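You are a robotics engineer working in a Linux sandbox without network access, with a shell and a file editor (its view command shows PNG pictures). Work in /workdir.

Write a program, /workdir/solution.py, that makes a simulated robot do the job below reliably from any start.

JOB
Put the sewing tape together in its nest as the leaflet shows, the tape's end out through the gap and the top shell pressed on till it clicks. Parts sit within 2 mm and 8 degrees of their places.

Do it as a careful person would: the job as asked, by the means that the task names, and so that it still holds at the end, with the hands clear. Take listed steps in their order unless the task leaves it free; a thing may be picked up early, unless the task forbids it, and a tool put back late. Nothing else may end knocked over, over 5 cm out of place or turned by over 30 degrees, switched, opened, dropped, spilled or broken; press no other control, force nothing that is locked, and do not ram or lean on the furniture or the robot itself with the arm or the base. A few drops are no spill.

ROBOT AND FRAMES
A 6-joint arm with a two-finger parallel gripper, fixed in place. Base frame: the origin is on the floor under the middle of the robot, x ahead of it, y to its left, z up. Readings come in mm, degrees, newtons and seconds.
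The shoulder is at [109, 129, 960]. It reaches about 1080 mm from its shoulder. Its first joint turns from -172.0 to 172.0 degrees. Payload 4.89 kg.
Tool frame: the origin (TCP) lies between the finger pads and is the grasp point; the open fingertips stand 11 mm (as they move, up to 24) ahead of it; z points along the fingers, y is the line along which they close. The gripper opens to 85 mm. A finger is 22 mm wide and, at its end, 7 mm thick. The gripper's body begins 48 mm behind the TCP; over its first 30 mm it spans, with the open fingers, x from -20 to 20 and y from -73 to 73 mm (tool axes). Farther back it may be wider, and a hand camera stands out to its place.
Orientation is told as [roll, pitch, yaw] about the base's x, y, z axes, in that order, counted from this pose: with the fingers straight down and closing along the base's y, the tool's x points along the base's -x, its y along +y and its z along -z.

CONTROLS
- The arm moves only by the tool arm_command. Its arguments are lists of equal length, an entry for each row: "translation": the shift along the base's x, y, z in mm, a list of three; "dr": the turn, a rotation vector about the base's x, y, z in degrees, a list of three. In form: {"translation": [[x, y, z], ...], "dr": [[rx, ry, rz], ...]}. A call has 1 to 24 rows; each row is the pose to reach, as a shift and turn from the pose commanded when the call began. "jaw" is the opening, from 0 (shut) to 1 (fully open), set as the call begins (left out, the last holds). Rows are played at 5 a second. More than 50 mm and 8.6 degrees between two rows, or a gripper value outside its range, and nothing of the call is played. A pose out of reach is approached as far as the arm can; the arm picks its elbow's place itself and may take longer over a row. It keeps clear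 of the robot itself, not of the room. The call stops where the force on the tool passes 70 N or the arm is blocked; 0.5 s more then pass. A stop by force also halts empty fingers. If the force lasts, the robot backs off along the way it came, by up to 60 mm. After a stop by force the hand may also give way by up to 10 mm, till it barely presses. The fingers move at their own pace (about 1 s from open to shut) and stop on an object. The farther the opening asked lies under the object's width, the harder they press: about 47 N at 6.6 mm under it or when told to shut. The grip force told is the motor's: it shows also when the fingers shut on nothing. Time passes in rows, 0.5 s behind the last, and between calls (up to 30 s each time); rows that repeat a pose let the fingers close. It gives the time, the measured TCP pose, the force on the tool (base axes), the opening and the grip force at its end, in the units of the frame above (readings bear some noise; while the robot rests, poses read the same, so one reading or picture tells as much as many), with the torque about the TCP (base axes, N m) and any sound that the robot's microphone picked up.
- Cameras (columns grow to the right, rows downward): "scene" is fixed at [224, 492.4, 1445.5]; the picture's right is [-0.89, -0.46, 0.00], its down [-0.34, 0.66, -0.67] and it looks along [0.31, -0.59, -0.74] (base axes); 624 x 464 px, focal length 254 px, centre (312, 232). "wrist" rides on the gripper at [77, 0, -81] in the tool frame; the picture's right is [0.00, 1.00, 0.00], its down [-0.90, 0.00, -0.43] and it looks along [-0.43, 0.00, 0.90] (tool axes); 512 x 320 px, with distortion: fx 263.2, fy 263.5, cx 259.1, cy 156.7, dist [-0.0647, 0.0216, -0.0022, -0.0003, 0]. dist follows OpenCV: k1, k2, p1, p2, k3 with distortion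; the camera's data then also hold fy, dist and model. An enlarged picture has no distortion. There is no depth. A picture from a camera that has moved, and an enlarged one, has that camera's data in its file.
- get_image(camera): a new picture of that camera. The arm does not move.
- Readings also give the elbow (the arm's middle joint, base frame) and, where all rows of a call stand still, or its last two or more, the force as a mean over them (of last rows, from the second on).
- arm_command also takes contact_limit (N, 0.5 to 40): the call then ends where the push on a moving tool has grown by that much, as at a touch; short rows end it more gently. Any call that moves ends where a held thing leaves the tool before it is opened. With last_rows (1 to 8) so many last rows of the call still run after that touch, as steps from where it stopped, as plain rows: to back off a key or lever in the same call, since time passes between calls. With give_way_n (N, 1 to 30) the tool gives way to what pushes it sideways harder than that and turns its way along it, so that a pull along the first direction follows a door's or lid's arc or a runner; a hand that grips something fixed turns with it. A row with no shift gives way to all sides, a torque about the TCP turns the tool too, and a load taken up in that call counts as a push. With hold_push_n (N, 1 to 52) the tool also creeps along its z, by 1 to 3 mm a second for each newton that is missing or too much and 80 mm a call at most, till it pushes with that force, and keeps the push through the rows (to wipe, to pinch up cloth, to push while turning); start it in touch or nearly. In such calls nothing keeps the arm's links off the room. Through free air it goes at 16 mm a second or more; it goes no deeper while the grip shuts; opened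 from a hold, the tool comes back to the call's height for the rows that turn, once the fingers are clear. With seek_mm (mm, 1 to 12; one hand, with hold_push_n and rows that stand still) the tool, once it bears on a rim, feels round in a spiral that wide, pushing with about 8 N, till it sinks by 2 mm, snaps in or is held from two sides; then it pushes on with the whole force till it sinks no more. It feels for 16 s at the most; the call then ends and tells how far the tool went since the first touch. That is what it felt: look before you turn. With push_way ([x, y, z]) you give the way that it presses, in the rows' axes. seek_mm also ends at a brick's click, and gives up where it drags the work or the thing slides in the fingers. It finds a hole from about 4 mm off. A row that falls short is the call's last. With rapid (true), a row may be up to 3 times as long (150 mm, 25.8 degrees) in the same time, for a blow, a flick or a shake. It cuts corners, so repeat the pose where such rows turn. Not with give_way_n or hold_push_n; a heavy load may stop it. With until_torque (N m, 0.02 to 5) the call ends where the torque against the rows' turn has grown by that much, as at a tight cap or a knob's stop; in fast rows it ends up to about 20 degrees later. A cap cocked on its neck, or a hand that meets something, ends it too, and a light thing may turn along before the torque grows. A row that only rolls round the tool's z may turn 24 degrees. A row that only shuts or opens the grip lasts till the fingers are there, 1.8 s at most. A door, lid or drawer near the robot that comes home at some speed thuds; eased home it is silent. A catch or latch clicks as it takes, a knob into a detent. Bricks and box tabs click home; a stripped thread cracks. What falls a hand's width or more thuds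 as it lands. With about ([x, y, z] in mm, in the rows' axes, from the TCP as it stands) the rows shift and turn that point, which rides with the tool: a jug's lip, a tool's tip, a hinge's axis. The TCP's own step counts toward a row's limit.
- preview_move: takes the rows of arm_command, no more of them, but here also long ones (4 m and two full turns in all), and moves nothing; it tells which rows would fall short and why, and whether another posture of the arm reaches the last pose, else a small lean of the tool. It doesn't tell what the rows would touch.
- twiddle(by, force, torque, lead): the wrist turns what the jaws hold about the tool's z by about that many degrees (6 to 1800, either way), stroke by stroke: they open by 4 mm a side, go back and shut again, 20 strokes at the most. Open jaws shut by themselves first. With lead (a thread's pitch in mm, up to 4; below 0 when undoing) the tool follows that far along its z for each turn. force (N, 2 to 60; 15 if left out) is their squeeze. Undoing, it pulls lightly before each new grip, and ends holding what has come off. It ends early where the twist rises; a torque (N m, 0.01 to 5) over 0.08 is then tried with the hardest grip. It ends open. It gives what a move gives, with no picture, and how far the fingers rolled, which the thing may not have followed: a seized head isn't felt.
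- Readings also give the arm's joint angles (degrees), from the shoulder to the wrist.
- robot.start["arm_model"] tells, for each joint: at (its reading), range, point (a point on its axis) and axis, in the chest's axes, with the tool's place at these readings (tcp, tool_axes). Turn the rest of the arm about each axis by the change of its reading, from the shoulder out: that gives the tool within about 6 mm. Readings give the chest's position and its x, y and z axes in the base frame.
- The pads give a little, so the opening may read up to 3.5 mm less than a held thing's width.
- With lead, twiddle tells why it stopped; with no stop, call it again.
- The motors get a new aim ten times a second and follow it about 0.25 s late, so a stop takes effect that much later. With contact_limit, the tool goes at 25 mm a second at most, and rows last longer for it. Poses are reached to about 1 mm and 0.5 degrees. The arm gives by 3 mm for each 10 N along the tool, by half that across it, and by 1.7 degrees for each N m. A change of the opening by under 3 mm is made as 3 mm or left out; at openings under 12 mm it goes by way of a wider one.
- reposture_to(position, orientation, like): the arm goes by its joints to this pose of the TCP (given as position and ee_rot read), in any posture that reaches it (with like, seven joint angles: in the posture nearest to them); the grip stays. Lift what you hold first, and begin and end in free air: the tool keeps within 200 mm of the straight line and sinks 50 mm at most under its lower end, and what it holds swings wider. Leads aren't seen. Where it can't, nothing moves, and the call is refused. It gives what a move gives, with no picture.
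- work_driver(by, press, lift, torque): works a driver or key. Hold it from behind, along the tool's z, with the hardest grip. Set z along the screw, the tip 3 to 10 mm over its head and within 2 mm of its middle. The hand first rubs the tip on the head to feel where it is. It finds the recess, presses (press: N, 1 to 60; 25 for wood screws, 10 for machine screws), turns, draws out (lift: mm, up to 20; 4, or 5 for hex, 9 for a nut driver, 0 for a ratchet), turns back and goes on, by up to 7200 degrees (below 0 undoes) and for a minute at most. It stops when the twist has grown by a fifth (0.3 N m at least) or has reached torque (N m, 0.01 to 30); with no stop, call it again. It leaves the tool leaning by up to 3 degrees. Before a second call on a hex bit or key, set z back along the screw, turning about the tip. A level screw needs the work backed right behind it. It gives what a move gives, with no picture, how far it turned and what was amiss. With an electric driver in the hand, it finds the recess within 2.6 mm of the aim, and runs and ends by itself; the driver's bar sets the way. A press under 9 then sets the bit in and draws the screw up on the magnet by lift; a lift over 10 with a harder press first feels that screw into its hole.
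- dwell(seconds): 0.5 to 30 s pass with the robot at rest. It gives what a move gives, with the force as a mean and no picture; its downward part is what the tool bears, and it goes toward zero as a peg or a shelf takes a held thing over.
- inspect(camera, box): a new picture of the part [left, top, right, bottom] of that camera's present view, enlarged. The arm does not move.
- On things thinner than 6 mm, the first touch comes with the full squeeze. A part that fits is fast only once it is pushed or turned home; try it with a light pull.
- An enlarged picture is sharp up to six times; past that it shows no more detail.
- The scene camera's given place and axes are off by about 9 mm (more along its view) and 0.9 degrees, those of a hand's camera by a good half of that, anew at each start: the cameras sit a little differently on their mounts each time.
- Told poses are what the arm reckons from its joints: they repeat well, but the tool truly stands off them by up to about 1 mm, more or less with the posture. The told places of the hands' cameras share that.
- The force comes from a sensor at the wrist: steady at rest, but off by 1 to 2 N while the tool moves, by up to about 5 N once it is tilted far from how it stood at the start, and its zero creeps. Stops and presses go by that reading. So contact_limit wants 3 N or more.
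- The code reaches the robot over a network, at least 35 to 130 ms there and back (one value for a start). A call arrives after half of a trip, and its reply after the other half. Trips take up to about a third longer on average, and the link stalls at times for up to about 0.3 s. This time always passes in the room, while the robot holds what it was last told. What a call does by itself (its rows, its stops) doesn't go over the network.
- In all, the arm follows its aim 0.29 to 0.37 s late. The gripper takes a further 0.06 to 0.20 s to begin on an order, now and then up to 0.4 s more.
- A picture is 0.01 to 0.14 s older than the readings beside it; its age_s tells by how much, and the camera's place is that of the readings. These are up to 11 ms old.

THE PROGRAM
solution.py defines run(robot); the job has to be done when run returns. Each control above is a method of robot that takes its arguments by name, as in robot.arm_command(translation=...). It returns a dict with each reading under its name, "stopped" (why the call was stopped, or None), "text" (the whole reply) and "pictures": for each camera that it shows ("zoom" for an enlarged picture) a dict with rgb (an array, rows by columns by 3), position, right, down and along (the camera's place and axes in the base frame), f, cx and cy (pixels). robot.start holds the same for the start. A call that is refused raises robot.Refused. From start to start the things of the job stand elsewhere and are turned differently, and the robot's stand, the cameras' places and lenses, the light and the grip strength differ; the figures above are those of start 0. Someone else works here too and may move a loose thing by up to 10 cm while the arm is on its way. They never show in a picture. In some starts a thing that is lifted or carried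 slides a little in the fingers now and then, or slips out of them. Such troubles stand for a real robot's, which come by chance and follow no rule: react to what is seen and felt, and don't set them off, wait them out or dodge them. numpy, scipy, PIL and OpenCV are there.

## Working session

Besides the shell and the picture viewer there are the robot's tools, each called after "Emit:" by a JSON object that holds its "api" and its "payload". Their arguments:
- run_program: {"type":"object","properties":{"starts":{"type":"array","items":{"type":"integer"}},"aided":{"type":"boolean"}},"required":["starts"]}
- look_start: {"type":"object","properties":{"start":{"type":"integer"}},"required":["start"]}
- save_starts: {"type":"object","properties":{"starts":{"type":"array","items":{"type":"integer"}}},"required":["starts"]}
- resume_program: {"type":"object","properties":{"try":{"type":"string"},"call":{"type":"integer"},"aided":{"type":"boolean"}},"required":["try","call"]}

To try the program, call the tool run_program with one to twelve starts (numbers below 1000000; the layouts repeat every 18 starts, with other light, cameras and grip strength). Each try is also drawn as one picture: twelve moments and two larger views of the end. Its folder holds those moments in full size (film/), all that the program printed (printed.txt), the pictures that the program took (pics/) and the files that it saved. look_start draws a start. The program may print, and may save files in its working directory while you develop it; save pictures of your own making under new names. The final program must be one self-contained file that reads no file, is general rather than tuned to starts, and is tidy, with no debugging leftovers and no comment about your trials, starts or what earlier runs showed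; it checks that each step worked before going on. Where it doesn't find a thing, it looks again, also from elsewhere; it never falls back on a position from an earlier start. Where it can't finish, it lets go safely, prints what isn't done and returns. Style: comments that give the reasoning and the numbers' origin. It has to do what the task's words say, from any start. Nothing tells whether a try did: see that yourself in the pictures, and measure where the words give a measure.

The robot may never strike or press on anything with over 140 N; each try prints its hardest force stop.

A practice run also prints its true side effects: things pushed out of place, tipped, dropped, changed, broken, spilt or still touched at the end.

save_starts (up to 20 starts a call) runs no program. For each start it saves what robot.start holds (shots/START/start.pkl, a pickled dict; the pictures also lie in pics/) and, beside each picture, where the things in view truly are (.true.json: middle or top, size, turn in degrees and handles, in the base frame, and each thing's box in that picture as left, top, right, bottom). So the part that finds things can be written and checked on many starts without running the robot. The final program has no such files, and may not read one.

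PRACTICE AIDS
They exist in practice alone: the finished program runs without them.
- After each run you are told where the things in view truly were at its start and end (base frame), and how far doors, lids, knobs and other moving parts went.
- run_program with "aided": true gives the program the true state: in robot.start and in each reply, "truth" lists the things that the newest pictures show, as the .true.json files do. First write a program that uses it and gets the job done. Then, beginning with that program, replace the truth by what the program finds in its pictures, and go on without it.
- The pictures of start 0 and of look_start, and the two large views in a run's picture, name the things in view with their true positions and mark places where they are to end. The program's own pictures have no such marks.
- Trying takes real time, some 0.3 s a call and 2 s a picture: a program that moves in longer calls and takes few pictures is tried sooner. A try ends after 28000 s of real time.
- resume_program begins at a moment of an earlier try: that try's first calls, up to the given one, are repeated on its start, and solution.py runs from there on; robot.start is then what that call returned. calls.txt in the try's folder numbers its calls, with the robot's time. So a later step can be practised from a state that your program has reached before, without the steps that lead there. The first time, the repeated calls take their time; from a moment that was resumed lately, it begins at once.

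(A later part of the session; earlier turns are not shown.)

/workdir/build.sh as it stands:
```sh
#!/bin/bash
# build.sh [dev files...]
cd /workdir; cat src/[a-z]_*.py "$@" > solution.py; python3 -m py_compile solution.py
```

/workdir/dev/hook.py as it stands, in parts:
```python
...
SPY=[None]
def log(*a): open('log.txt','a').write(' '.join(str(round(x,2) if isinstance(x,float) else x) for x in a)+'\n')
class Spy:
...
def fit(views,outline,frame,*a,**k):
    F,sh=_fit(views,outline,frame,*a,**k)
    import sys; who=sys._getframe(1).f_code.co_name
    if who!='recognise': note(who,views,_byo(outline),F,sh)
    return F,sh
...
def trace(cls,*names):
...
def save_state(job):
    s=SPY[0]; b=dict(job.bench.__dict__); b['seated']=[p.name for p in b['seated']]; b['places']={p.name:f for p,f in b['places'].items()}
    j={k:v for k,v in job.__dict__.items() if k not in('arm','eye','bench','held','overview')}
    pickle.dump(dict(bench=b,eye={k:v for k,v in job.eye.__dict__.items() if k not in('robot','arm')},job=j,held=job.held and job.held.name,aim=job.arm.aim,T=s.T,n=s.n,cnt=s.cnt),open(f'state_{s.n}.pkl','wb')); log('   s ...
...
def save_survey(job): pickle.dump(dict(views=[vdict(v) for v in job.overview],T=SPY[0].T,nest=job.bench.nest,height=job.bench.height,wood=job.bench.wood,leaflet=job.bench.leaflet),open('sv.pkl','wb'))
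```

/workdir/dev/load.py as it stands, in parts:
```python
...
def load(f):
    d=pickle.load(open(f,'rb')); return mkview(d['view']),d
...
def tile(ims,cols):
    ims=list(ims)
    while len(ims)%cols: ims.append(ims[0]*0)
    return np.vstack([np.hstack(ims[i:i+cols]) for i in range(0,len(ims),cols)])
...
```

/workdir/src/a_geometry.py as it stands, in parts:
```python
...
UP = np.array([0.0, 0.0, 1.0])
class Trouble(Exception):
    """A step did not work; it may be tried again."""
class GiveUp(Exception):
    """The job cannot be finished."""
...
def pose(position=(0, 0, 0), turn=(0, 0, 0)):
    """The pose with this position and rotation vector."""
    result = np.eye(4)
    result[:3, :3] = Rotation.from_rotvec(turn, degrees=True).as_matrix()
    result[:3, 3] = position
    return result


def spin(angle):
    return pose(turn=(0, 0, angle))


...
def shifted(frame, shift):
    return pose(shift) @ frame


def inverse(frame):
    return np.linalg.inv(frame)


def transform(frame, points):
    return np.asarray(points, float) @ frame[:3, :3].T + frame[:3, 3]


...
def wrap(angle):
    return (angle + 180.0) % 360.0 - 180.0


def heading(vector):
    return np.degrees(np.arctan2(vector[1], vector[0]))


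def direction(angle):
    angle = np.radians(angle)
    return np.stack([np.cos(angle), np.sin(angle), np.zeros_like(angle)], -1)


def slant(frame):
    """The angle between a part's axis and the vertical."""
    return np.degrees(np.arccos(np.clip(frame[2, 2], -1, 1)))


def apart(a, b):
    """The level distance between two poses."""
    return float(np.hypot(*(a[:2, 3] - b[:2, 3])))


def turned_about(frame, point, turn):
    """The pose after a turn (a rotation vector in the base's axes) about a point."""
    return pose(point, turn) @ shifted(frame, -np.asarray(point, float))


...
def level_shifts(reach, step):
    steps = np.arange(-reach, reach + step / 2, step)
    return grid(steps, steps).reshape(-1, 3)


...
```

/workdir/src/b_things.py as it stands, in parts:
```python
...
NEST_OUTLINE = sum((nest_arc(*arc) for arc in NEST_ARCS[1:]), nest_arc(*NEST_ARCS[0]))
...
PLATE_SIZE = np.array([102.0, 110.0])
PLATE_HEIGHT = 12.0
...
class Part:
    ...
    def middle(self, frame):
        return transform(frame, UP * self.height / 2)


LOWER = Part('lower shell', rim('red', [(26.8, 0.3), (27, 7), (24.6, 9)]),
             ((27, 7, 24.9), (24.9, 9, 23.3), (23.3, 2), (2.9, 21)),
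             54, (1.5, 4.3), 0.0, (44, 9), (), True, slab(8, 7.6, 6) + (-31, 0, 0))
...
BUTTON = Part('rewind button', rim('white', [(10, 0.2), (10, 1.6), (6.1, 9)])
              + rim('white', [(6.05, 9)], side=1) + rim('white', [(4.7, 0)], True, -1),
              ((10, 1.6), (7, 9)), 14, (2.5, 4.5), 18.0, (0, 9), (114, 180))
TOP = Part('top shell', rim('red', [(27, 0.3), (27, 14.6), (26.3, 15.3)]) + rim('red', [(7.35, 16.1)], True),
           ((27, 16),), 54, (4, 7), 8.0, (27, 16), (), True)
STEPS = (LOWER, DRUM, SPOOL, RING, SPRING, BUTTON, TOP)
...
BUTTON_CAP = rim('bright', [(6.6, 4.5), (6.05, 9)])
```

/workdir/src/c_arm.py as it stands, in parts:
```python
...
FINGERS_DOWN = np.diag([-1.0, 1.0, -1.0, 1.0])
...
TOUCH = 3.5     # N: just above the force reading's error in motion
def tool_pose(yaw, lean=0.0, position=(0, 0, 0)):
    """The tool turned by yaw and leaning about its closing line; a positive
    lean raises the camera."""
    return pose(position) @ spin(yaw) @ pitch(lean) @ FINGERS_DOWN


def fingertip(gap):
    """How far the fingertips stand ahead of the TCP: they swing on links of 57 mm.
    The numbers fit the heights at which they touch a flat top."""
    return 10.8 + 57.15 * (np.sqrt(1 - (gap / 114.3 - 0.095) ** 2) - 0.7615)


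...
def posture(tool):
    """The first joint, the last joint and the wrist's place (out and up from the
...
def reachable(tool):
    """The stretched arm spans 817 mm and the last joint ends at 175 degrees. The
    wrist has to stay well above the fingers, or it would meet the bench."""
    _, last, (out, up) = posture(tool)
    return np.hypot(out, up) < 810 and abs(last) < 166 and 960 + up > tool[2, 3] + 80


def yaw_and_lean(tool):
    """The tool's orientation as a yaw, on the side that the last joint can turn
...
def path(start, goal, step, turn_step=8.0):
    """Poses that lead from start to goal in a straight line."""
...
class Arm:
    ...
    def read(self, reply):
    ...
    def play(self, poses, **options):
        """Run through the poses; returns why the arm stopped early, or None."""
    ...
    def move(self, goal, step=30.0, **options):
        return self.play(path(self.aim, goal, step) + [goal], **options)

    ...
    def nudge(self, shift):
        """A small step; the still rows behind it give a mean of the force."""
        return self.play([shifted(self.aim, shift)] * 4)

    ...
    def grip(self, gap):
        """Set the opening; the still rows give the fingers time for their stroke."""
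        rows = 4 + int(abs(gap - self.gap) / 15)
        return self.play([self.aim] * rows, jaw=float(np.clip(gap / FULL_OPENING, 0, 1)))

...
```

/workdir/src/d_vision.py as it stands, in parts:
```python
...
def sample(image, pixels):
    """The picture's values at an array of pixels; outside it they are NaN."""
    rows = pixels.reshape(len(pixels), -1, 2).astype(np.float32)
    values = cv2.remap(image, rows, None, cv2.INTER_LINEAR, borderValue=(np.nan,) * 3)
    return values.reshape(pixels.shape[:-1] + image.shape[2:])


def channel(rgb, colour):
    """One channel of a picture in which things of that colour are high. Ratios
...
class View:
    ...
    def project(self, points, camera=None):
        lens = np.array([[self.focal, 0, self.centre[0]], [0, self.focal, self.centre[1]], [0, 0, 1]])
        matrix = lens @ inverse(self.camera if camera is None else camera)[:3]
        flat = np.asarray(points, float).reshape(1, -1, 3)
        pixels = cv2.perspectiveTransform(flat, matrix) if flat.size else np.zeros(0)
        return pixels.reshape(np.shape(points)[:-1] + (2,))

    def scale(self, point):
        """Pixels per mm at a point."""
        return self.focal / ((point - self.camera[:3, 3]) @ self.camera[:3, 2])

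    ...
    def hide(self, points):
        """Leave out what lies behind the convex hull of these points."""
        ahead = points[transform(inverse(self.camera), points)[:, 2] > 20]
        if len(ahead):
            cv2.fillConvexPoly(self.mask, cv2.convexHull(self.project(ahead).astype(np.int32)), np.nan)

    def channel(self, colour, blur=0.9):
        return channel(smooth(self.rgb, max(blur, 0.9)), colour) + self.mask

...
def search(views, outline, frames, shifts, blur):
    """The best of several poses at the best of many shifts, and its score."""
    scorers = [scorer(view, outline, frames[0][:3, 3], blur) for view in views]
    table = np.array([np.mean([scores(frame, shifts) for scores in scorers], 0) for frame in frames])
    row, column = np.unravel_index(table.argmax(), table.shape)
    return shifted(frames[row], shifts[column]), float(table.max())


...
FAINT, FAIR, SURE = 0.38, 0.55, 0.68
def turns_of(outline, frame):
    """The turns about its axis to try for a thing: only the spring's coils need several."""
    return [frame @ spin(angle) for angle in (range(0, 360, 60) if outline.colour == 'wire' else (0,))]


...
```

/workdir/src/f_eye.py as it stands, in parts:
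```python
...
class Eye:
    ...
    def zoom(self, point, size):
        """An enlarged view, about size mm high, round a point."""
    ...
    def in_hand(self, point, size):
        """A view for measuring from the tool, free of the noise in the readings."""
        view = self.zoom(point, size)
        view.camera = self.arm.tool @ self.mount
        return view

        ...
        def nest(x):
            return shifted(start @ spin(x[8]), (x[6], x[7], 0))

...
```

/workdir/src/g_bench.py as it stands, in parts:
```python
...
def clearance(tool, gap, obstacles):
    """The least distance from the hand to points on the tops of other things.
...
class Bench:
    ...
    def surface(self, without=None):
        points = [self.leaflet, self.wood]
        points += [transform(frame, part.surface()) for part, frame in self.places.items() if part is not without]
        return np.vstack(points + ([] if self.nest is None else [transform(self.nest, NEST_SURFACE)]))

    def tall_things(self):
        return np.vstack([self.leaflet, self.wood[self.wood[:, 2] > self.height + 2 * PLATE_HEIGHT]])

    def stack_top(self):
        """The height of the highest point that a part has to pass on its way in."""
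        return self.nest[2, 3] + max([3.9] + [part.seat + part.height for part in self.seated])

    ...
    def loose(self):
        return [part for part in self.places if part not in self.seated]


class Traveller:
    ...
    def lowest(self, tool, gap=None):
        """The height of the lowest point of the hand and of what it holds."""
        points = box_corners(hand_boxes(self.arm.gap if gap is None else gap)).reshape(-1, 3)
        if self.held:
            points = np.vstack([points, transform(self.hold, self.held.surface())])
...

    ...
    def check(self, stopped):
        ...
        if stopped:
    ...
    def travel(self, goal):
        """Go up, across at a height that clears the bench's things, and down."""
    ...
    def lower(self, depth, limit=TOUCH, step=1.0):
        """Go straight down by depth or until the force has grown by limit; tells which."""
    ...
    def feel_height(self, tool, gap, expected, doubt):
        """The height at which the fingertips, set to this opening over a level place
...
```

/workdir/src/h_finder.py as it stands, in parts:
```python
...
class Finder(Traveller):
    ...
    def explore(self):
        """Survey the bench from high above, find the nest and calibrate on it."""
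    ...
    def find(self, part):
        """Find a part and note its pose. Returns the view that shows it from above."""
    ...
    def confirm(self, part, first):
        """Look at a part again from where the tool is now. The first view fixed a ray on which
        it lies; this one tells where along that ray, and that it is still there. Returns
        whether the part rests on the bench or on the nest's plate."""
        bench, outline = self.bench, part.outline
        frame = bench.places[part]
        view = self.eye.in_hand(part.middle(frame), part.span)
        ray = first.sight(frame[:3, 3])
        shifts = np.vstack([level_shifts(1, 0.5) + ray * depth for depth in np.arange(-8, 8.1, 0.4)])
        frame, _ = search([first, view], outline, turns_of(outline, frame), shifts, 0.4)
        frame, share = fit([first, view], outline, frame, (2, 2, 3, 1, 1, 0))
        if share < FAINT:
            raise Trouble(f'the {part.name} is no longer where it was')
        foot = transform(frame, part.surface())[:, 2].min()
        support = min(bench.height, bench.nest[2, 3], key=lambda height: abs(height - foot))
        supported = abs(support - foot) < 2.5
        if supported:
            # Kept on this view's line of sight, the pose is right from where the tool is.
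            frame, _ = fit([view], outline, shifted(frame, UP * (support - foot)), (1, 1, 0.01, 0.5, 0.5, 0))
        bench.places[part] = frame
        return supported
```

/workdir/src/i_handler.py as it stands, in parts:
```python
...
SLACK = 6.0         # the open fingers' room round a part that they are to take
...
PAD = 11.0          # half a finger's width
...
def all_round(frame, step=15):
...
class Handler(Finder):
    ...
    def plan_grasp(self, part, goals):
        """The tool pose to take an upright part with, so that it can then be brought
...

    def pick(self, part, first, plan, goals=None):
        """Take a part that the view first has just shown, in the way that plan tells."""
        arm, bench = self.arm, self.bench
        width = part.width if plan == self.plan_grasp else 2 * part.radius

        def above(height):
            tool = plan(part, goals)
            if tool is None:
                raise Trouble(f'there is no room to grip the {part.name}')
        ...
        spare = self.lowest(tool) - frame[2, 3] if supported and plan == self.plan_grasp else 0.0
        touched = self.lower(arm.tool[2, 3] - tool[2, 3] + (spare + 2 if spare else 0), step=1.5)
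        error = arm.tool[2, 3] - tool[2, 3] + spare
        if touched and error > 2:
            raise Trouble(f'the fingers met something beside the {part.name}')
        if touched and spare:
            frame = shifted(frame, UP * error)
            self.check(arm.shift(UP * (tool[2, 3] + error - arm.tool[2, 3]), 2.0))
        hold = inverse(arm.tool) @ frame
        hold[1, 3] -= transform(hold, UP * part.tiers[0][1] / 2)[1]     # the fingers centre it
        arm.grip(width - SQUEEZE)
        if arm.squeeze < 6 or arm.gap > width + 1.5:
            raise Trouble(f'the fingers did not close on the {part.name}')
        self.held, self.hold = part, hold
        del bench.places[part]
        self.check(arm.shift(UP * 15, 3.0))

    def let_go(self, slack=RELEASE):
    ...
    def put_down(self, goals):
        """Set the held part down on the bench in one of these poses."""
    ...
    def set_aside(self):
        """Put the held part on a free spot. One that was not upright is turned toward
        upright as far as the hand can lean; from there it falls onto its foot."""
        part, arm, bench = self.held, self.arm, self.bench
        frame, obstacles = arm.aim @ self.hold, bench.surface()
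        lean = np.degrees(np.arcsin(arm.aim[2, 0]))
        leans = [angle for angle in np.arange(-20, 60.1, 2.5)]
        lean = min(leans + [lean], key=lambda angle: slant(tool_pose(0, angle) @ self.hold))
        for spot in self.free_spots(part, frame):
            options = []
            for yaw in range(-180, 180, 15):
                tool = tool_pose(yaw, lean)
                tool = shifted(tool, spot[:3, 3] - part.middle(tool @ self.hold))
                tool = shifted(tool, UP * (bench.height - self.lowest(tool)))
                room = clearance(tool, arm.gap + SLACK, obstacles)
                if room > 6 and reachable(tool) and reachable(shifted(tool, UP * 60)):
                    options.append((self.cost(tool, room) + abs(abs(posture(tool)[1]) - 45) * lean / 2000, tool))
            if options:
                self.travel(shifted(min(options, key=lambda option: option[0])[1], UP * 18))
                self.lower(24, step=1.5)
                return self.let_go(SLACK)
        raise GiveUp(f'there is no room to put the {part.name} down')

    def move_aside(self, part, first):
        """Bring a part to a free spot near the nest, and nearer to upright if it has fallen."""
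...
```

```bash
cd /workdir && python3 - <<'E'
p='/workdir/src/h_finder.py'; s=open(p).read()
s=s.replace('''        if supported:
            # Kept on this view's line of sight, the pose is right from where the tool is.
            frame, _ = fit([view], outline, shifted(frame, UP * (support - foot)), (1, 1, 0.01, 0.5, 0.5, 0))
        bench.places[part] = frame
        return supported
''','''        bench.places[part] = shifted(frame, UP * (support - foot) * supported)
        return supported
''')
open(p,'w').write(s)
p='/workdir/src/i_handler.py'; s=open(p).read()
a=s.index("        frame = bench.places[part]\n        # The fingers feel"); b=s.index("        hold = inverse(arm.tool) @ frame")
s=s[:a]+'''        frame = shifted(bench.places[part], UP * self.reach_down(part, tool, supported))
'''+s[b:]
s=s.replace('''        if arm.squeeze < 6 or arm.gap > width + 1.5:
''','''        if arm.squeeze < 6 or arm.gap > width + 1.5:
            arm.grip(max(arm.gap, width) + SLACK)
''')
s=s.replace('''    def pick(self, part, first, plan, goals=None):''','''    def reach_down(self, part, tool, supported):
        """Lower the open fingers to the grasp. Where they can, they first feel for the top
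        that the part rests on. Returns how much higher than thought that top is."""
        arm, bench = self.arm, self.bench
        spare = self.lowest(tool) - transform(bench.places[part], part.surface())[:, 2].min()
        feel = supported and clearance(shifted(tool, UP * (0.5 - spare)), arm.gap, bench.surface(part)) > 0.7
        end = tool[2, 3] - spare * feel
        touched = self.lower(arm.tool[2, 3] - end + 2 * feel, step=1.5)
        error = (arm.tool[2, 3] - end) * touched
        if error > 2:
            raise Trouble(f'the fingers met something beside the {part.name}')
        if feel:
            self.check(arm.shift(UP * (tool[2, 3] + error - arm.tool[2, 3]), 2.0))
        return error * feel

    def pick(self, part, first, plan, goals=None):''')
s=s.replace("abs(abs(posture(tool)[1]) - 45) * lean / 2000","abs((abs(posture(tool)[1]) - 45) * lean) / 2000")
s=s.replace('''        leans = [angle for angle in np.arange(-20, 60.1, 2.5)]
        lean = min(leans + [lean], key''','''        lean = min(np.r_[lean, np.arange(-20, 60.1, 2.5)], key''')
open(p,'w').write(s)
E
cat > src/j_fitter.py <<'E'


# ---------------------------------------------------------------- fitting the parts

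# Where else to try a part that does not go in: the parts' play and chamfers take up
# about 0.6 mm, so these tries cover errors of up to 2 mm.
RETRIES = np.vstack([np.zeros(3), 0.9 * direction(np.arange(0, 360, 60)), 1.6 * direction(np.arange(30, 360, 60))])
STAND_OFF = 48.0    # this far beside the nest, a held part leaves the camera a free view of it


class Fitter(Handler):
    """Puts parts into the nest and checks them there."""

    def seats(self, part):
        seat = shifted(self.bench.nest, UP * part.seat)
        return [seat] if part.keyed else all_round(seat)

    def see_hold(self):
        """Measure how the part lies in the hand. A part that has slid is not trusted:
        one view cannot tell how much of that was downward."""
        part, arm = self.held, self.arm
        view = self.eye.in_hand(part.middle(arm.tool @ self.hold), part.span)
        frame, axes = arm.tool @ self.hold, spin(heading(arm.tool[:3, 0]))[:3, :3]
        # The spring's coils also fit one coil further on, so the expected place is favoured.
        (near, near_score), (far, far_score) = (
            search([view], part.outline, turns_of(part.outline, frame),
                   np.arange(-reach, reach + 0.1, 0.25)[:, None] * axes[:, 0], 0.3) for reach in (0.75, 7))
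        seen, share = fit([view], part.outline, far if far_score > 1.25 * near_score else near,
                          (2, 0.3, 0.2, 0.3, 0.5, 0), axes)
        if share > FAINT:
            self.hold = inverse(arm.tool) @ seen
            if apart(seen, frame) > 1.6:
                raise Trouble(f'the {part.name} has slid in the fingers')

    def see_stack(self):
        """Check that the last part is still in place, and tell how far the axis of the nest
        or the lower shell is from its told place, as seen from where the tool is."""
        bench = self.bench
        view = self.eye.in_hand(bench.nest[:3, 3], 80)
        view.hide(transform(self.arm.tool @ self.hold, self.held.surface() * 1.05))
        outline = LOWER.outline if bench.seated else NEST_OUTLINE
        frame, _ = search([view], outline, [bench.nest], level_shifts(3, 0.5), 0.5)
        frame, share = fit([view], outline, frame, (1, 1, 0.05, 0.02, 0.02, 0))
        shift = (frame[:3, 3] - bench.nest[:3, 3]) * (1, 1, 0)
        if not bench.seated:
            return shift * (share > FAINT)
        last = bench.seated[-1]
        place = shifted(self.seats(last)[0], shift)
        place, _ = search([view], last.outline, turns_of(last.outline, place), level_shifts(1.2, 0.3), 0.3)
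        if min(share, fit([view], last.outline, place, (1, 1, 0.2, 1, 1, 0))[1]) < FAINT:
            raise Trouble(f'the {bench.seated.pop().name} does not show in its place any more')
        return shift

    def sink(self, height):
        """Lower the tool to this height; tells whether the part went in that far. After
        a first touch, a firmer push lets a chamfer draw it to the middle."""
        for limit in (TOUCH, 8):
            self.lower(self.arm.tool[2, 3] - height + 1, limit)
            if self.arm.tool[2, 3] < height + 1.2:
                return True
        return False

    def insert(self, part):
        """Bring the held part beside the nest, measure both, lower it in and let go."""
        arm, bench = self.arm, self.bench

        def beside(seat):
            tool = seat @ inverse(self.hold)
            return shifted(tool, UP * (entry + 6) - STAND_OFF * direction(heading(tool[:3, 0])))

        entry = bench.stack_top() + 3 - self.seats(part)[0][2, 3]
        seats = [seat for seat in self.seats(part)
                 if reachable(beside(seat)) and clearance(beside(seat), arm.gap, bench.tall_things()) > 8]
        landing = self.landing(part, self.hold, seats, bench.surface())
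        if landing is None:
            raise Trouble(f'the {part.name} cannot be fitted as it is held')
        self.travel(beside(landing[1]))
        planned = landing[1] @ inverse(self.hold)
        self.see_hold()
        tool = shifted(planned, (landing[1] - planned @ self.hold)[:3, 3] + self.see_stack())
        self.check(arm.move(shifted(tool, UP * entry), 12.0))
        for offset in RETRIES:
            if offset.any():
                self.check(arm.shift(UP * 2.5))
                self.check(arm.move(shifted(tool, offset + UP * (arm.aim[2, 3] - tool[2, 3]))))
            if self.sink(tool[2, 3]):
                return self.let_go()
        raise Trouble(f'the {part.name} does not go in')

    def looks_seated(self, part):
        """Whether the part was seen on the nest's axis and turned the right way. The bounds
        are somewhat tighter than the job's 2 mm and 8 degrees."""
        frame, seat = self.bench.places[part], self.seats(part)[0]
        turn = wrap(heading(frame[:3, 0]) - heading(seat[:3, 0])) * part.keyed
        return apart(frame, seat) < 1.7 and slant(frame) < 6 and abs(turn) < 6

    def feel_seated(self, part):
        """Tamp a part with the fingertips; returns how much higher than its seat it stands."""
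        seat, (gap, height) = self.seats(part)[0], part.probe
        yaws = yaw_and_lean(self.arm.tool)[0] + np.array([0, -30, 30, -60, 60, -120, 120])
        tools = [tool_pose(yaw, 0, seat[:3, 3] + UP * 60) for yaw in yaws]
        tool = next(filter(reachable, tools), tools[0])
        doubt = max(self.bench.stack_top() - seat[2, 3], 6) + 2
        return self.feel_height(tool, gap, seat[2, 3] + height, doubt) - seat[2, 3] - height

    def press(self):
        """Press the top shell on with both fingertips, on either side of the button. The
        arm gives 0.3 mm a newton, so each millimetre adds about 3 N. Tells if it clicked."""
        arm = self.arm
        start, unloaded = arm.aim, arm.force[2]
        clicked = False
        for _ in range(25):
            stopped = arm.nudge(-UP)
            clicked = 'snap' in arm.heard or 'click' in arm.heard
            # Push fits take up to 45 N, and the arm stops by itself at 70.
            if stopped or clicked or arm.force[2] - unloaded > 58:
                break
        self.check(arm.move(shifted(start, UP * 8), 4.0))
        return clicked
E
cat > src/k_wedge.py <<'E'


# ---------------------------------------------------------------- a button that sticks in the top shell

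WEDGED_HEIGHT = 11.5    # of such a button's foot; about level with the nest's plate
FREE = TOP.radius + BUTTON.radius


class Loosener(Fitter):
    """The button may be found jammed in the top shell's rim, its flange through the wall.
    The shell is then backed against the nest's plate and the button worked out onto it."""

    def see_wedge(self):
        """Find the top shell; tells whether the button sticks in it, and notes where."""
        bench = self.bench
        self.find(TOP)
        level = pose(np.r_[bench.places[TOP][:2, 3], bench.height + WEDGED_HEIGHT])
        view = self.eye.zoom(level[:3, 3], 2 * (FREE + 12))
        shifts = level_shifts(FREE + 3, 0.8)
        frame, score = search([view], BUTTON_CAP, [level], shifts[np.hypot(*shifts.T[:2]) < FREE + 3], 0.8)
        frame, share = fit([view], BUTTON_CAP, frame, (1, 1, 0.3, 3, 3, 0))
        if min(score, share) < FAINT:
            return False
        bench.places[BUTTON] = pose(frame[:3, 3])
        return apart(frame, level) < FREE - 0.3

    def is_backed(self, shell, out):
        """Whether an edge of the plate stands square before the shell in the direction out."""
        ahead = transform(inverse(self.bench.nest), shell[:3, 3] + direction(out) * (TOP.radius + 11))
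        askew = abs(wrap(4 * (out - heading(self.bench.nest[:3, 0])))) / 4
        return askew < 25 and (np.abs(ahead[:2]) < PLATE_SIZE / 2).all()

    def back_shell(self, out):
        """Stand the shell at the plate's freest edge, with the button toward the plate."""
        bench = self.bench
        first = self.find(TOP)
        others = np.vstack([bench.leaflet, bench.wood] + [
            transform(bench.places[part], part.surface()) for part in bench.loose() if part not in (TOP, BUTTON)])
        turn, options = wrap(heading(bench.places[TOP][:3, 0]) - out), []
        for angle, half in zip((0, 90, 180, 270), np.tile(PLATE_SIZE / 2, 2)):
            edge = bench.nest @ spin(angle + 180) @ pose((-half, 0, -PLATE_HEIGHT))
            room = min(np.hypot(*(others - point).T[:2]).min() for point in transform(edge, [(-28, 0, 0), (-4, 0, 0)]))
            if abs(posture(edge @ FINGERS_DOWN)[1]) < 135:
                options.append((-min(room, 55), angle, edge @ pose((-TOP.radius - 1, 0, 0)) @ spin(turn)))
        goal = min(options)[2]
        self.pick(TOP, first, self.plan_grasp, [goal])
        del bench.places[BUTTON]
        self.put_down([goal])

    def push_button(self, shell, out, radius):
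        """Push a deeply set button outward with the fingertips' edge. Their other edge
        holds the shell down, or it would tip over the plate's edge."""
        arm, way = self.arm, direction(out)
        arm.grip(4.5)
        start = shell[:3, 3] + way * (radius - BUTTON.width / 2 - PAD - 1.5)
        start[2] = self.bench.height + TOP.height + fingertip(4.5) + 12
        self.travel(tool_pose(out, -4, start))
        unloaded = arm.force
        self.lower(16)

        def push(force):
            for _ in range(30):
                felt = arm.force - unloaded
                missing = force + felt @ way
                if abs(missing) < 2.5 or (arm.tool[:3, 3] - start) @ way > FREE - radius:
                    return
                excess = felt[2] - 5 - 0.35 * abs(felt @ way)
                self.check(arm.nudge(way * np.clip(missing / 4, -3, 2) + UP * np.clip(excess / 4, -2, 2)))

        # The force stays under the arm's own stop; small twists make the button creep.
        push(60)
        for twist in (6, -12, 6):
            self.check(arm.move(arm.aim @ spin(twist), 1.0))
            push(60)
        push(5)
        self.check(arm.shift(UP * 25 - way * 2))

    def rock_button(self, button, out):
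        """Grip the cap and rock and twist it, so that the shell's weight works it out."""
        arm, way, tip = self.arm, direction(out), fingertip(BUTTON.width)
        arm.grip(BUTTON.width + 8)
        grasp = tool_pose(out, 0, np.r_[button[:2, 3], self.bench.height + TOP.height + 0.3 + tip])
        self.travel(shifted(grasp, UP * 12))
        self.lower(12)
        arm.grip(0)
        arm.feel(way * 12, 4)
        rock = 12 * direction(out - 90)
        for turn, shift in ((rock, 2 * way + UP), (20 * UP, 0), (-40 * UP, 0), (20 * UP, 0), (-rock, -2 * way - UP)):
            goal = turned_about(arm.aim, transform(arm.aim, UP * (tip - 1)), turn)
            if arm.play(path(arm.aim, shifted(goal, np.zeros(3) + shift), 2.0, 2.0)):
                break
        arm.grip(BUTTON.width + 8)
        self.check(arm.shift(UP * 15))

    def loosen(self):
        """One round of work on a button that was just seen wedged."""
        shell, button = self.bench.places[TOP], self.bench.places[BUTTON]
        out, radius = heading(button[:3, 3] - shell[:3, 3]), apart(shell, button)
        if not self.is_backed(shell, out):
            self.back_shell(out)
        elif radius < TOP.radius - 0.5:
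            self.push_button(shell, out, radius)
        else:
            self.rock_button(button, out)
E
cat > src/l_job.py <<'E'


# ---------------------------------------------------------------- the job

NEST_ROOM = 42.0    # the tape's end and the fingers reach this far from the nest's axis
SNAP = 1.0          # the top shell sinks by this much as it clicks


class Job(Loosener):
    def persist(self, step, tries, what):
        """Repeat a step till it tells that it is done. Each try begins with an empty
        hand and a new look, whatever went wrong in the last."""
        for _ in range(tries):
            try:
                if self.held:
                    self.set_aside()
                if step():
                    return
            except Trouble as trouble:
                print(f'{trouble}; trying again')
        raise GiveUp(f'{what} did not work')

    def take_stock(self):
        """Find all parts, so that the hand can keep clear of them. One that is missing
        now is looked for again when its turn comes."""
        for part in (TOP,) + STEPS[:-1]:
            try:
                if part is TOP:
                    self.see_wedge()
                elif part not in self.bench.places:
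                    self.find(part)
            except GiveUp as trouble:
                print(trouble)

    def free_button(self):
        if self.see_wedge():
            self.loosen()
            return False
        return True

    def gap_to(self, part, frame):
        """The level distance from a loose part to the middle of a frame."""
        return np.hypot(*(transform(self.bench.places[part], part.surface()) - frame[:3, 3]).T[:2]).min()

    def advance(self):
        """Take the next part a step further; tells whether the tape is finished."""
        bench = self.bench
        part = STEPS[len(bench.seated)]
        for other in bench.loose():
            if other is not part and self.gap_to(other, bench.nest) < NEST_ROOM:
                self.move_aside(other, self.find(other))
        first = self.find(part)
        if self.looks_seated(part):
            proud = self.feel_seated(part)
            if -0.9 - SNAP * (part is TOP) < proud < 0.9:
                bench.places[part] = shifted(bench.places[part], UP * (self.seats(part)[0] - bench.places[part])[2, 3])
                if part is not TOP or self.close(proud):
                    bench.seated.append(part)
                return len(bench.seated) == len(STEPS)
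            print(f'the {part.name} stands {proud:.1f} mm off its seat; fitting it anew')
            self.move_aside(part, self.find(part))
        elif slant(bench.places[part]) < 7 and self.plan_grasp(part, self.seats(part)) is not None:
            self.pick(part, first, self.plan_grasp, self.seats(part))
            self.insert(part)
        else:
            self.move_aside(part, first)
        return False

    def close(self, proud):
        """Press the top shell on; tells whether it is then seen and felt to be home."""
        self.clicked = self.press() or self.clicked
        self.find(TOP)
        return self.looks_seated(TOP) and self.feel_seated(TOP) < (0.0 if self.clicked else -0.6 * SNAP)

    def assemble(self):
        self.clicked = False
        self.explore()
        self.take_stock()
        if {TOP, BUTTON} <= set(self.bench.places) and apart(self.bench.places[TOP], self.bench.places[BUTTON]) < FREE:
            self.persist(self.free_button, 24, 'freeing the button from the top shell')
        self.persist(self.advance, 60, 'fitting the parts')

    def withdraw(self):
        """Put down what is held, and lift the hand clear."""
        try:
            if self.held:
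                self.set_aside()
        except (Trouble, GiveUp) as trouble:
            print(trouble)
        if self.held:
            self.lower(self.lowest(self.arm.tool) - self.bench.height + 3, step=2.0)
            self.let_go(SLACK)
        self.arm.shift(UP * max(0.0, self.bench.height + 160 - self.lowest(self.arm.aim)))


def run(robot):
    job = Job(robot)
    try:
        job.assemble()
        print('The sewing tape is put together and its top shell has clicked.')
    except (GiveUp, Trouble, robot.Refused) as reason:
        left = ', '.join(part.name for part in STEPS if part not in job.bench.seated)
        print(f'Stopped: {reason}. Not fitted: {left}.')
    job.withdraw()
E
cat > dev/main.py <<'E'
_run=run
trace(Job,'feel_height','calibrate','survey','find','pick','insert','sink','set_aside','put_down','move_aside','see_wedge','back_shell','push_button','rock_button','reach_down','feel_seated','press','close','see_hold','see_stack','confirm','looks_seated')
_adv=Job.advance
def advance(self):
    save_state(self); return _adv(self)
Job.advance=advance
_fb=Job.free_button
def free_button(self):
    save_state(self); return _fb(self)
Job.free_button=free_button
_ts=Job.take_stock
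def take_stock(self):
    save_survey(self); save_state(self); return _ts(self)
Job.take_stock=take_stock
_print=print
def print(*a): _print(f'[{SPY[0].n}]',*a); log(f'[{SPY[0].n}] PRINT',*a)
def run(robot):
    _run(Spy(robot))
    print('cpu %.0f'%time.process_time())
E
cat > /tmp/w/cap.py <<'E'
exec(open('/workdir/dev/load.py').read())
ims=[]
fs=[f'runs/{r}/n011.pkl' for r in '035_start25 035_start27 035_start31 035_start20 035_start21 035_start22 035_start29 035_start30 034_start41 034_start42 034_start44'.split()]
for f in fs:
    v,d=load(f); level=pose(np.r_[d['frame'][:2,3],741])
    sh=level_shifts(40,.8)
    F,sc=search([v],BUTTON_CAP,[level],sh[np.hypot(*sh.T[:2])<40],.8)
    F,share=fit([v],BUTTON_CAP,F,(1,1,.3,3,3,0))
    print(f,'%.2f %.2f r=%.1f'%(sc,share,apart(F,level)),F[:3,3])
for f in sorted(glob.glob('runs/030_start13/n0*.pkl')):
    v,d=load(f); t=d['truth']; level=pose(np.r_[np.array(t['centre'][:2])-(0,28),741.5])
    sh=level_shifts(40,.8)
    F,sc=search([v],BUTTON_CAP,[level],sh[np.hypot(*sh.T[:2])<40],.8)
    F,share=fit([v],BUTTON_CAP,F,(1,1,.3,3,3,0))
    print(f,'%.2f %.2f'%(sc,share),F[:3,3],t['centre'])
E
./build.sh dev/hook.py dev/main.py && python3 /tmp/w/cap.py
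```

```text
runs/035_start25/n011.pkl 0.69 0.82 r=34.8 [841.89 111.67 740.98]
runs/035_start27/n011.pkl 0.74 0.57 r=24.7 [699.84 345.41 741.07]
runs/035_start31/n011.pkl 0.86 0.71 r=21.2 [738.31 157.33 741.03]
runs/035_start20/n011.pkl 0.40 0.26 r=12.6 [582.02  75.84 741.03]
runs/035_start21/n011.pkl 0.40 0.28 r=12.8 [636.57 145.89 740.95]
runs/035_start22/n011.pkl 0.41 0.19 r=12.8 [738.12 312.4  741.01]
runs/035_start29/n011.pkl 0.40 0.19 r=12.9 [662.6   -6.18 741.  ]
runs/035_start30/n011.pkl 0.43 0.22 r=12.6 [713.18  63.6  741.01]
runs/034_start41/n011.pkl 0.39 0.22 r=13.6 [490.79 410.67 740.94]
runs/034_start42/n011.pkl 0.39 0.24 r=12.7 [770.36 171.98 741.01]
runs/034_start44/n011.pkl 0.12 0.07 r=9.3 [970.72 294.98 741.  ]
runs/030_start13/n007_s.pkl 0.66 0.50 [660.99 218.22 741.59] [661.0, 219.0, 748.0]
runs/030_start13/n008_s.pkl 0.58 0.46 [660.45 219.13 741.68] [661.0, 219.0, 748.0]
runs/030_start13/n009_s.pkl 0.60 0.35 [674.49 223.57 741.49] [674.0, 224.0, 748.0]
runs/030_start13/n010_s.pkl 0.62 0.81 [674.82 219.41 741.43] [675.0, 219.0, 748.0]
runs/030_start13/n011_s.pkl 0.50 0.71 [674.09 226.3  741.39] [674.0, 225.0, 748.0]
runs/030_start13/n012_s.pkl 0.49 0.62 [673.65 227.09 741.39] [674.0, 227.0, 747.0]
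```

```bash
cd /workdir && sed -i 's/^    sh=level_shifts(40,.8)/    k=int(2.5*v.scale(level[:3,3]))|1; v.rgb=cv2.morphologyEx(v.rgb,cv2.MORPH_OPEN,cv2.getStructuringElement(cv2.MORPH_ELLIPSE,(k,k))); sh=level_shifts(40,.8)/' /tmp/w/cap.py && python3 /tmp/w/cap.py
```

```text
runs/035_start25/n011.pkl 0.67 0.83 r=34.7 [841.87 111.59 741.  ]
runs/035_start27/n011.pkl 0.75 0.60 r=25.4 [700.51 345.63 741.05]
runs/035_start31/n011.pkl 0.89 0.75 r=21.1 [738.29 157.42 741.06]
runs/035_start20/n011.pkl 0.32 0.21 r=20.8 [590.9   64.9  740.98]
runs/035_start21/n011.pkl 0.24 0.14 r=20.3 [646.82 168.45 741.  ]
runs/035_start22/n011.pkl 0.28 0.22 r=19.2 [733.98 297.73 740.97]
runs/035_start29/n011.pkl 0.24 0.26 r=7.2 [646.26   1.63 741.02]
runs/035_start30/n011.pkl 0.27 0.17 r=7.3 [713.66  82.68 741.02]
runs/034_start41/n011.pkl 0.23 0.03 r=12.9 [481.03 426.43 741.  ]
runs/034_start42/n011.pkl 0.29 0.12 r=20.4 [759.29 201.5  741.  ]
runs/034_start44/n011.pkl 0.15 0.10 r=9.7 [972.86 297.38 741.  ]
runs/030_start13/n007_s.pkl 0.66 0.58 [661.16 218.53 741.68] [661.0, 219.0, 748.0]
runs/030_start13/n008_s.pkl 0.62 0.42 [660.4  219.28 741.67] [661.0, 219.0, 748.0]
runs/030_start13/n009_s.pkl 0.61 0.35 [674.37 223.45 741.53] [674.0, 224.0, 748.0]
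runs/030_start13/n010_s.pkl 0.64 0.83 [674.61 219.58 741.5 ] [675.0, 219.0, 748.0]
runs/030_start13/n011_s.pkl 0.55 0.40 [671.67 222.24 741.55] [674.0, 225.0, 748.0]
runs/030_start13/n012_s.pkl 0.56 0.28 [688.03 223.12 741.56] [674.0, 227.0, 747.0]
```

```bash
cd /workdir && python3 - <<'E'
p='/workdir/src/k_wedge.py'; s=open(p).read()
s=s.replace('''        frame, score = search([view], BUTTON_CAP, [level], shifts[np.hypot(*shifts.T[:2]) < FREE + 3], 0.8)
        frame, share = fit([view], BUTTON_CAP, frame, (1, 1, 0.3, 3, 3, 0))
        if min(score, share) < FAINT:
            return False
''','''        # The shell's white print must not pass for the cap, so places that are mostly red are left out.
        redness = sample(view.channel('red', 2 * view.scale(level[:3, 3])),
                         view.project(BUTTON.middle(level) + shifts))
        shifts = shifts[(np.hypot(*shifts.T[:2]) < FREE + 3) & ~(redness > 0.15)]
        frame, score = search([view], BUTTON_CAP, [level], shifts, 0.8)
        if score < FAINT:
            return False
        frame, _ = fit([view], BUTTON_CAP, frame, (1, 1, 0.3, 3, 3, 0))
''')
open(p,'w').write(s)
s=open('/tmp/w/cap.py').read()
import re
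s=re.sub(r'k=int\(2.5.*?; sh=level_shifts\(40,.8\)',"sh=level_shifts(40,.8); sh=sh[~(sample(v.channel('red',2*v.scale(level[:3,3])),v.project(BUTTON.middle(level)+sh))>.15)]",s)
open('/tmp/w/cap.py','w').write(s)
E
python3 /tmp/w/cap.py; ./build.sh dev/hook.py dev/main.py
```

```text
runs/035_start25/n011.pkl 0.69 0.82 r=34.8 [841.89 111.67 740.98]
runs/035_start27/n011.pkl 0.74 0.57 r=24.7 [699.84 345.41 741.07]
runs/035_start31/n011.pkl 0.86 0.71 r=21.2 [738.31 157.33 741.03]
runs/035_start20/n011.pkl 0.18 0.17 r=37.3 [584.5  122.56 741.03]
runs/035_start21/n011.pkl 0.18 0.31 r=35.9 [640.15 183.03 741.01]
runs/035_start22/n011.pkl 0.20 0.15 r=36.9 [713.88 350.06 740.99]
runs/035_start29/n011.pkl 0.17 0.14 r=35.1 [639.88  29.05 741.01]
runs/035_start30/n011.pkl 0.18 0.10 r=36.5 [707.21 111.28 741.  ]
runs/034_start41/n011.pkl 0.15 0.11 r=32.7 [507.22 400.24 741.01]
runs/034_start42/n011.pkl 0.23 0.14 r=35.4 [764.66 216.54 741.01]
runs/034_start44/n011.pkl 0.12 0.07 r=9.3 [970.72 294.98 741.  ]
runs/030_start13/n007_s.pkl 0.66 0.50 [660.99 218.22 741.59] [661.0, 219.0, 748.0]
runs/030_start13/n008_s.pkl 0.58 0.46 [660.45 219.13 741.68] [661.0, 219.0, 748.0]
runs/030_start13/n009_s.pkl 0.60 0.35 [674.49 223.57 741.49] [674.0, 224.0, 748.0]
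runs/030_start13/n010_s.pkl 0.62 0.81 [674.82 219.41 741.43] [675.0, 219.0, 748.0]
runs/030_start13/n011_s.pkl 0.50 0.71 [674.09 226.3  741.39] [674.0, 225.0, 748.0]
runs/030_start13/n012_s.pkl 0.49 0.62 [673.65 227.09 741.39] [674.0, 227.0, 747.0]
```

Emit:
{"api": "run_program", "payload": {"starts": [1,14], "aided": true}}

```text
start 1: the program ran to its end; ended at 778 s after 578 calls; force stops 0; side effects: none; picture: runs/036_start1/film.png
truly, at the start (base frame, mm): lower tape shell middle [660.0, 48.0, 740.0], turned -105.0 degrees; spring drum middle [610.0, 148.0, 734.0], turned 63.0 degrees; tape spool middle [525.0, 178.0, 737.0], turned -96.0 degrees; brake ring middle [897.0, 128.0, 751.0], turned 34.0 degrees; button spring middle [642.0, 230.0, 733.0], turned -96.0 degrees; rewind button middle [515.0, 108.0, 735.0], turned 54.0 degrees; top tape shell middle [611.0, 285.0, 738.0], turned -80.0 degrees; small parts board middle [892.0, 90.0, 741.0], turned 34.0 degrees; sewing tape leaflet middle [767.0, 439.0, 863.0], turned 1.0 degrees
truly, at the end (base frame, mm): lower tape shell middle [710.0, 173.0, 752.0], turned 0.0 degrees; tape spool middle [710.0, 161.0, 751.0], turned 1.0 degrees; brake ring middle [710.0, 169.0, 757.0], turned 34.0 degrees; button spring middle [709.0, 169.0, 761.0], turned -79.0 degrees; rewind button middle [515.0, 108.0, 735.0], turned 54.0 degrees; top tape shell middle [611.0, 285.0, 738.0], turned -80.0 degrees; sewing tape leaflet middle [767.0, 439.0, 863.0], turned 1.0 degrees; small parts board middle [892.0, 90.0, 741.0], turned 34.0 degrees
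[151] the fingers met something beside the spool; trying again
[186] the brake ring is no longer where it was; trying again
[577] Stopped: the button spring is nowhere to be seen. Not fitted: button spring, rewind button, top shell.
[578] cpu 136

start 14: the program ran to its end; ended at 610 s after 538 calls; force stops 0; side effects: none; picture: runs/036_start14/film.png
truly, at the start (base frame, mm): lower tape shell middle [701.0, 27.0, 740.0], turned 111.0 degrees; spring drum middle [569.0, 122.0, 734.0], turned -97.0 degrees; tape spool middle [587.0, 259.0, 737.0], turned -9.0 degrees; brake ring middle [919.0, 185.0, 751.0], turned 11.0 degrees; rewind button middle [568.0, 6.0, 735.0], turned 97.0 degrees; top tape shell middle [669.0, 274.0, 738.0], turned 23.0 degrees
truly, at the end (base frame, mm): lower tape shell middle [710.0, 174.0, 752.0], turned -1.0 degrees; tape spool middle [587.0, 259.0, 737.0], turned -9.0 degrees; brake ring middle [919.0, 185.0, 751.0], turned 11.0 degrees; rewind button middle [568.0, 6.0, 735.0], turned 97.0 degrees; top tape shell middle [669.0, 274.0, 738.0], turned 23.0 degrees; press ram middle [1127.0, 227.0, 797.0], turned 0.0 degrees; eyelet die middle [1127.0, 165.0, 754.0], turned 0.0 degrees; small parts board middle [900.0, 152.0, 741.0], turned 11.0 degrees; clamp knob middle [1183.0, 227.0, 763.0], turned 0.0 degrees; stop screw middle [1183.0, 165.0, 759.0], turned 0.0 degrees; tooling rack middle [1155.0, 165.0, 752.0], turned 0.0 degrees; return spring middle [1155.0, 105.0, 755.0], turned 0.0 degrees; die shoe middle [1260.0, 77.0, 735.0], turned 0.0 degrees; sewing tape leaflet middle [707.0, 433.0, 863.0], turned -1.0 degrees
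truly, parts that move: light switch rocker turns from -7 (shut) to 7 (open) degrees: 7 at the start, 7 to 7 on the way, 7 at the end
[537] Stopped: the spring drum is nowhere to be seen. Not fitted: spring drum, spool, brake ring, button spring, rewind button, top shell.
[538] cpu 58
```

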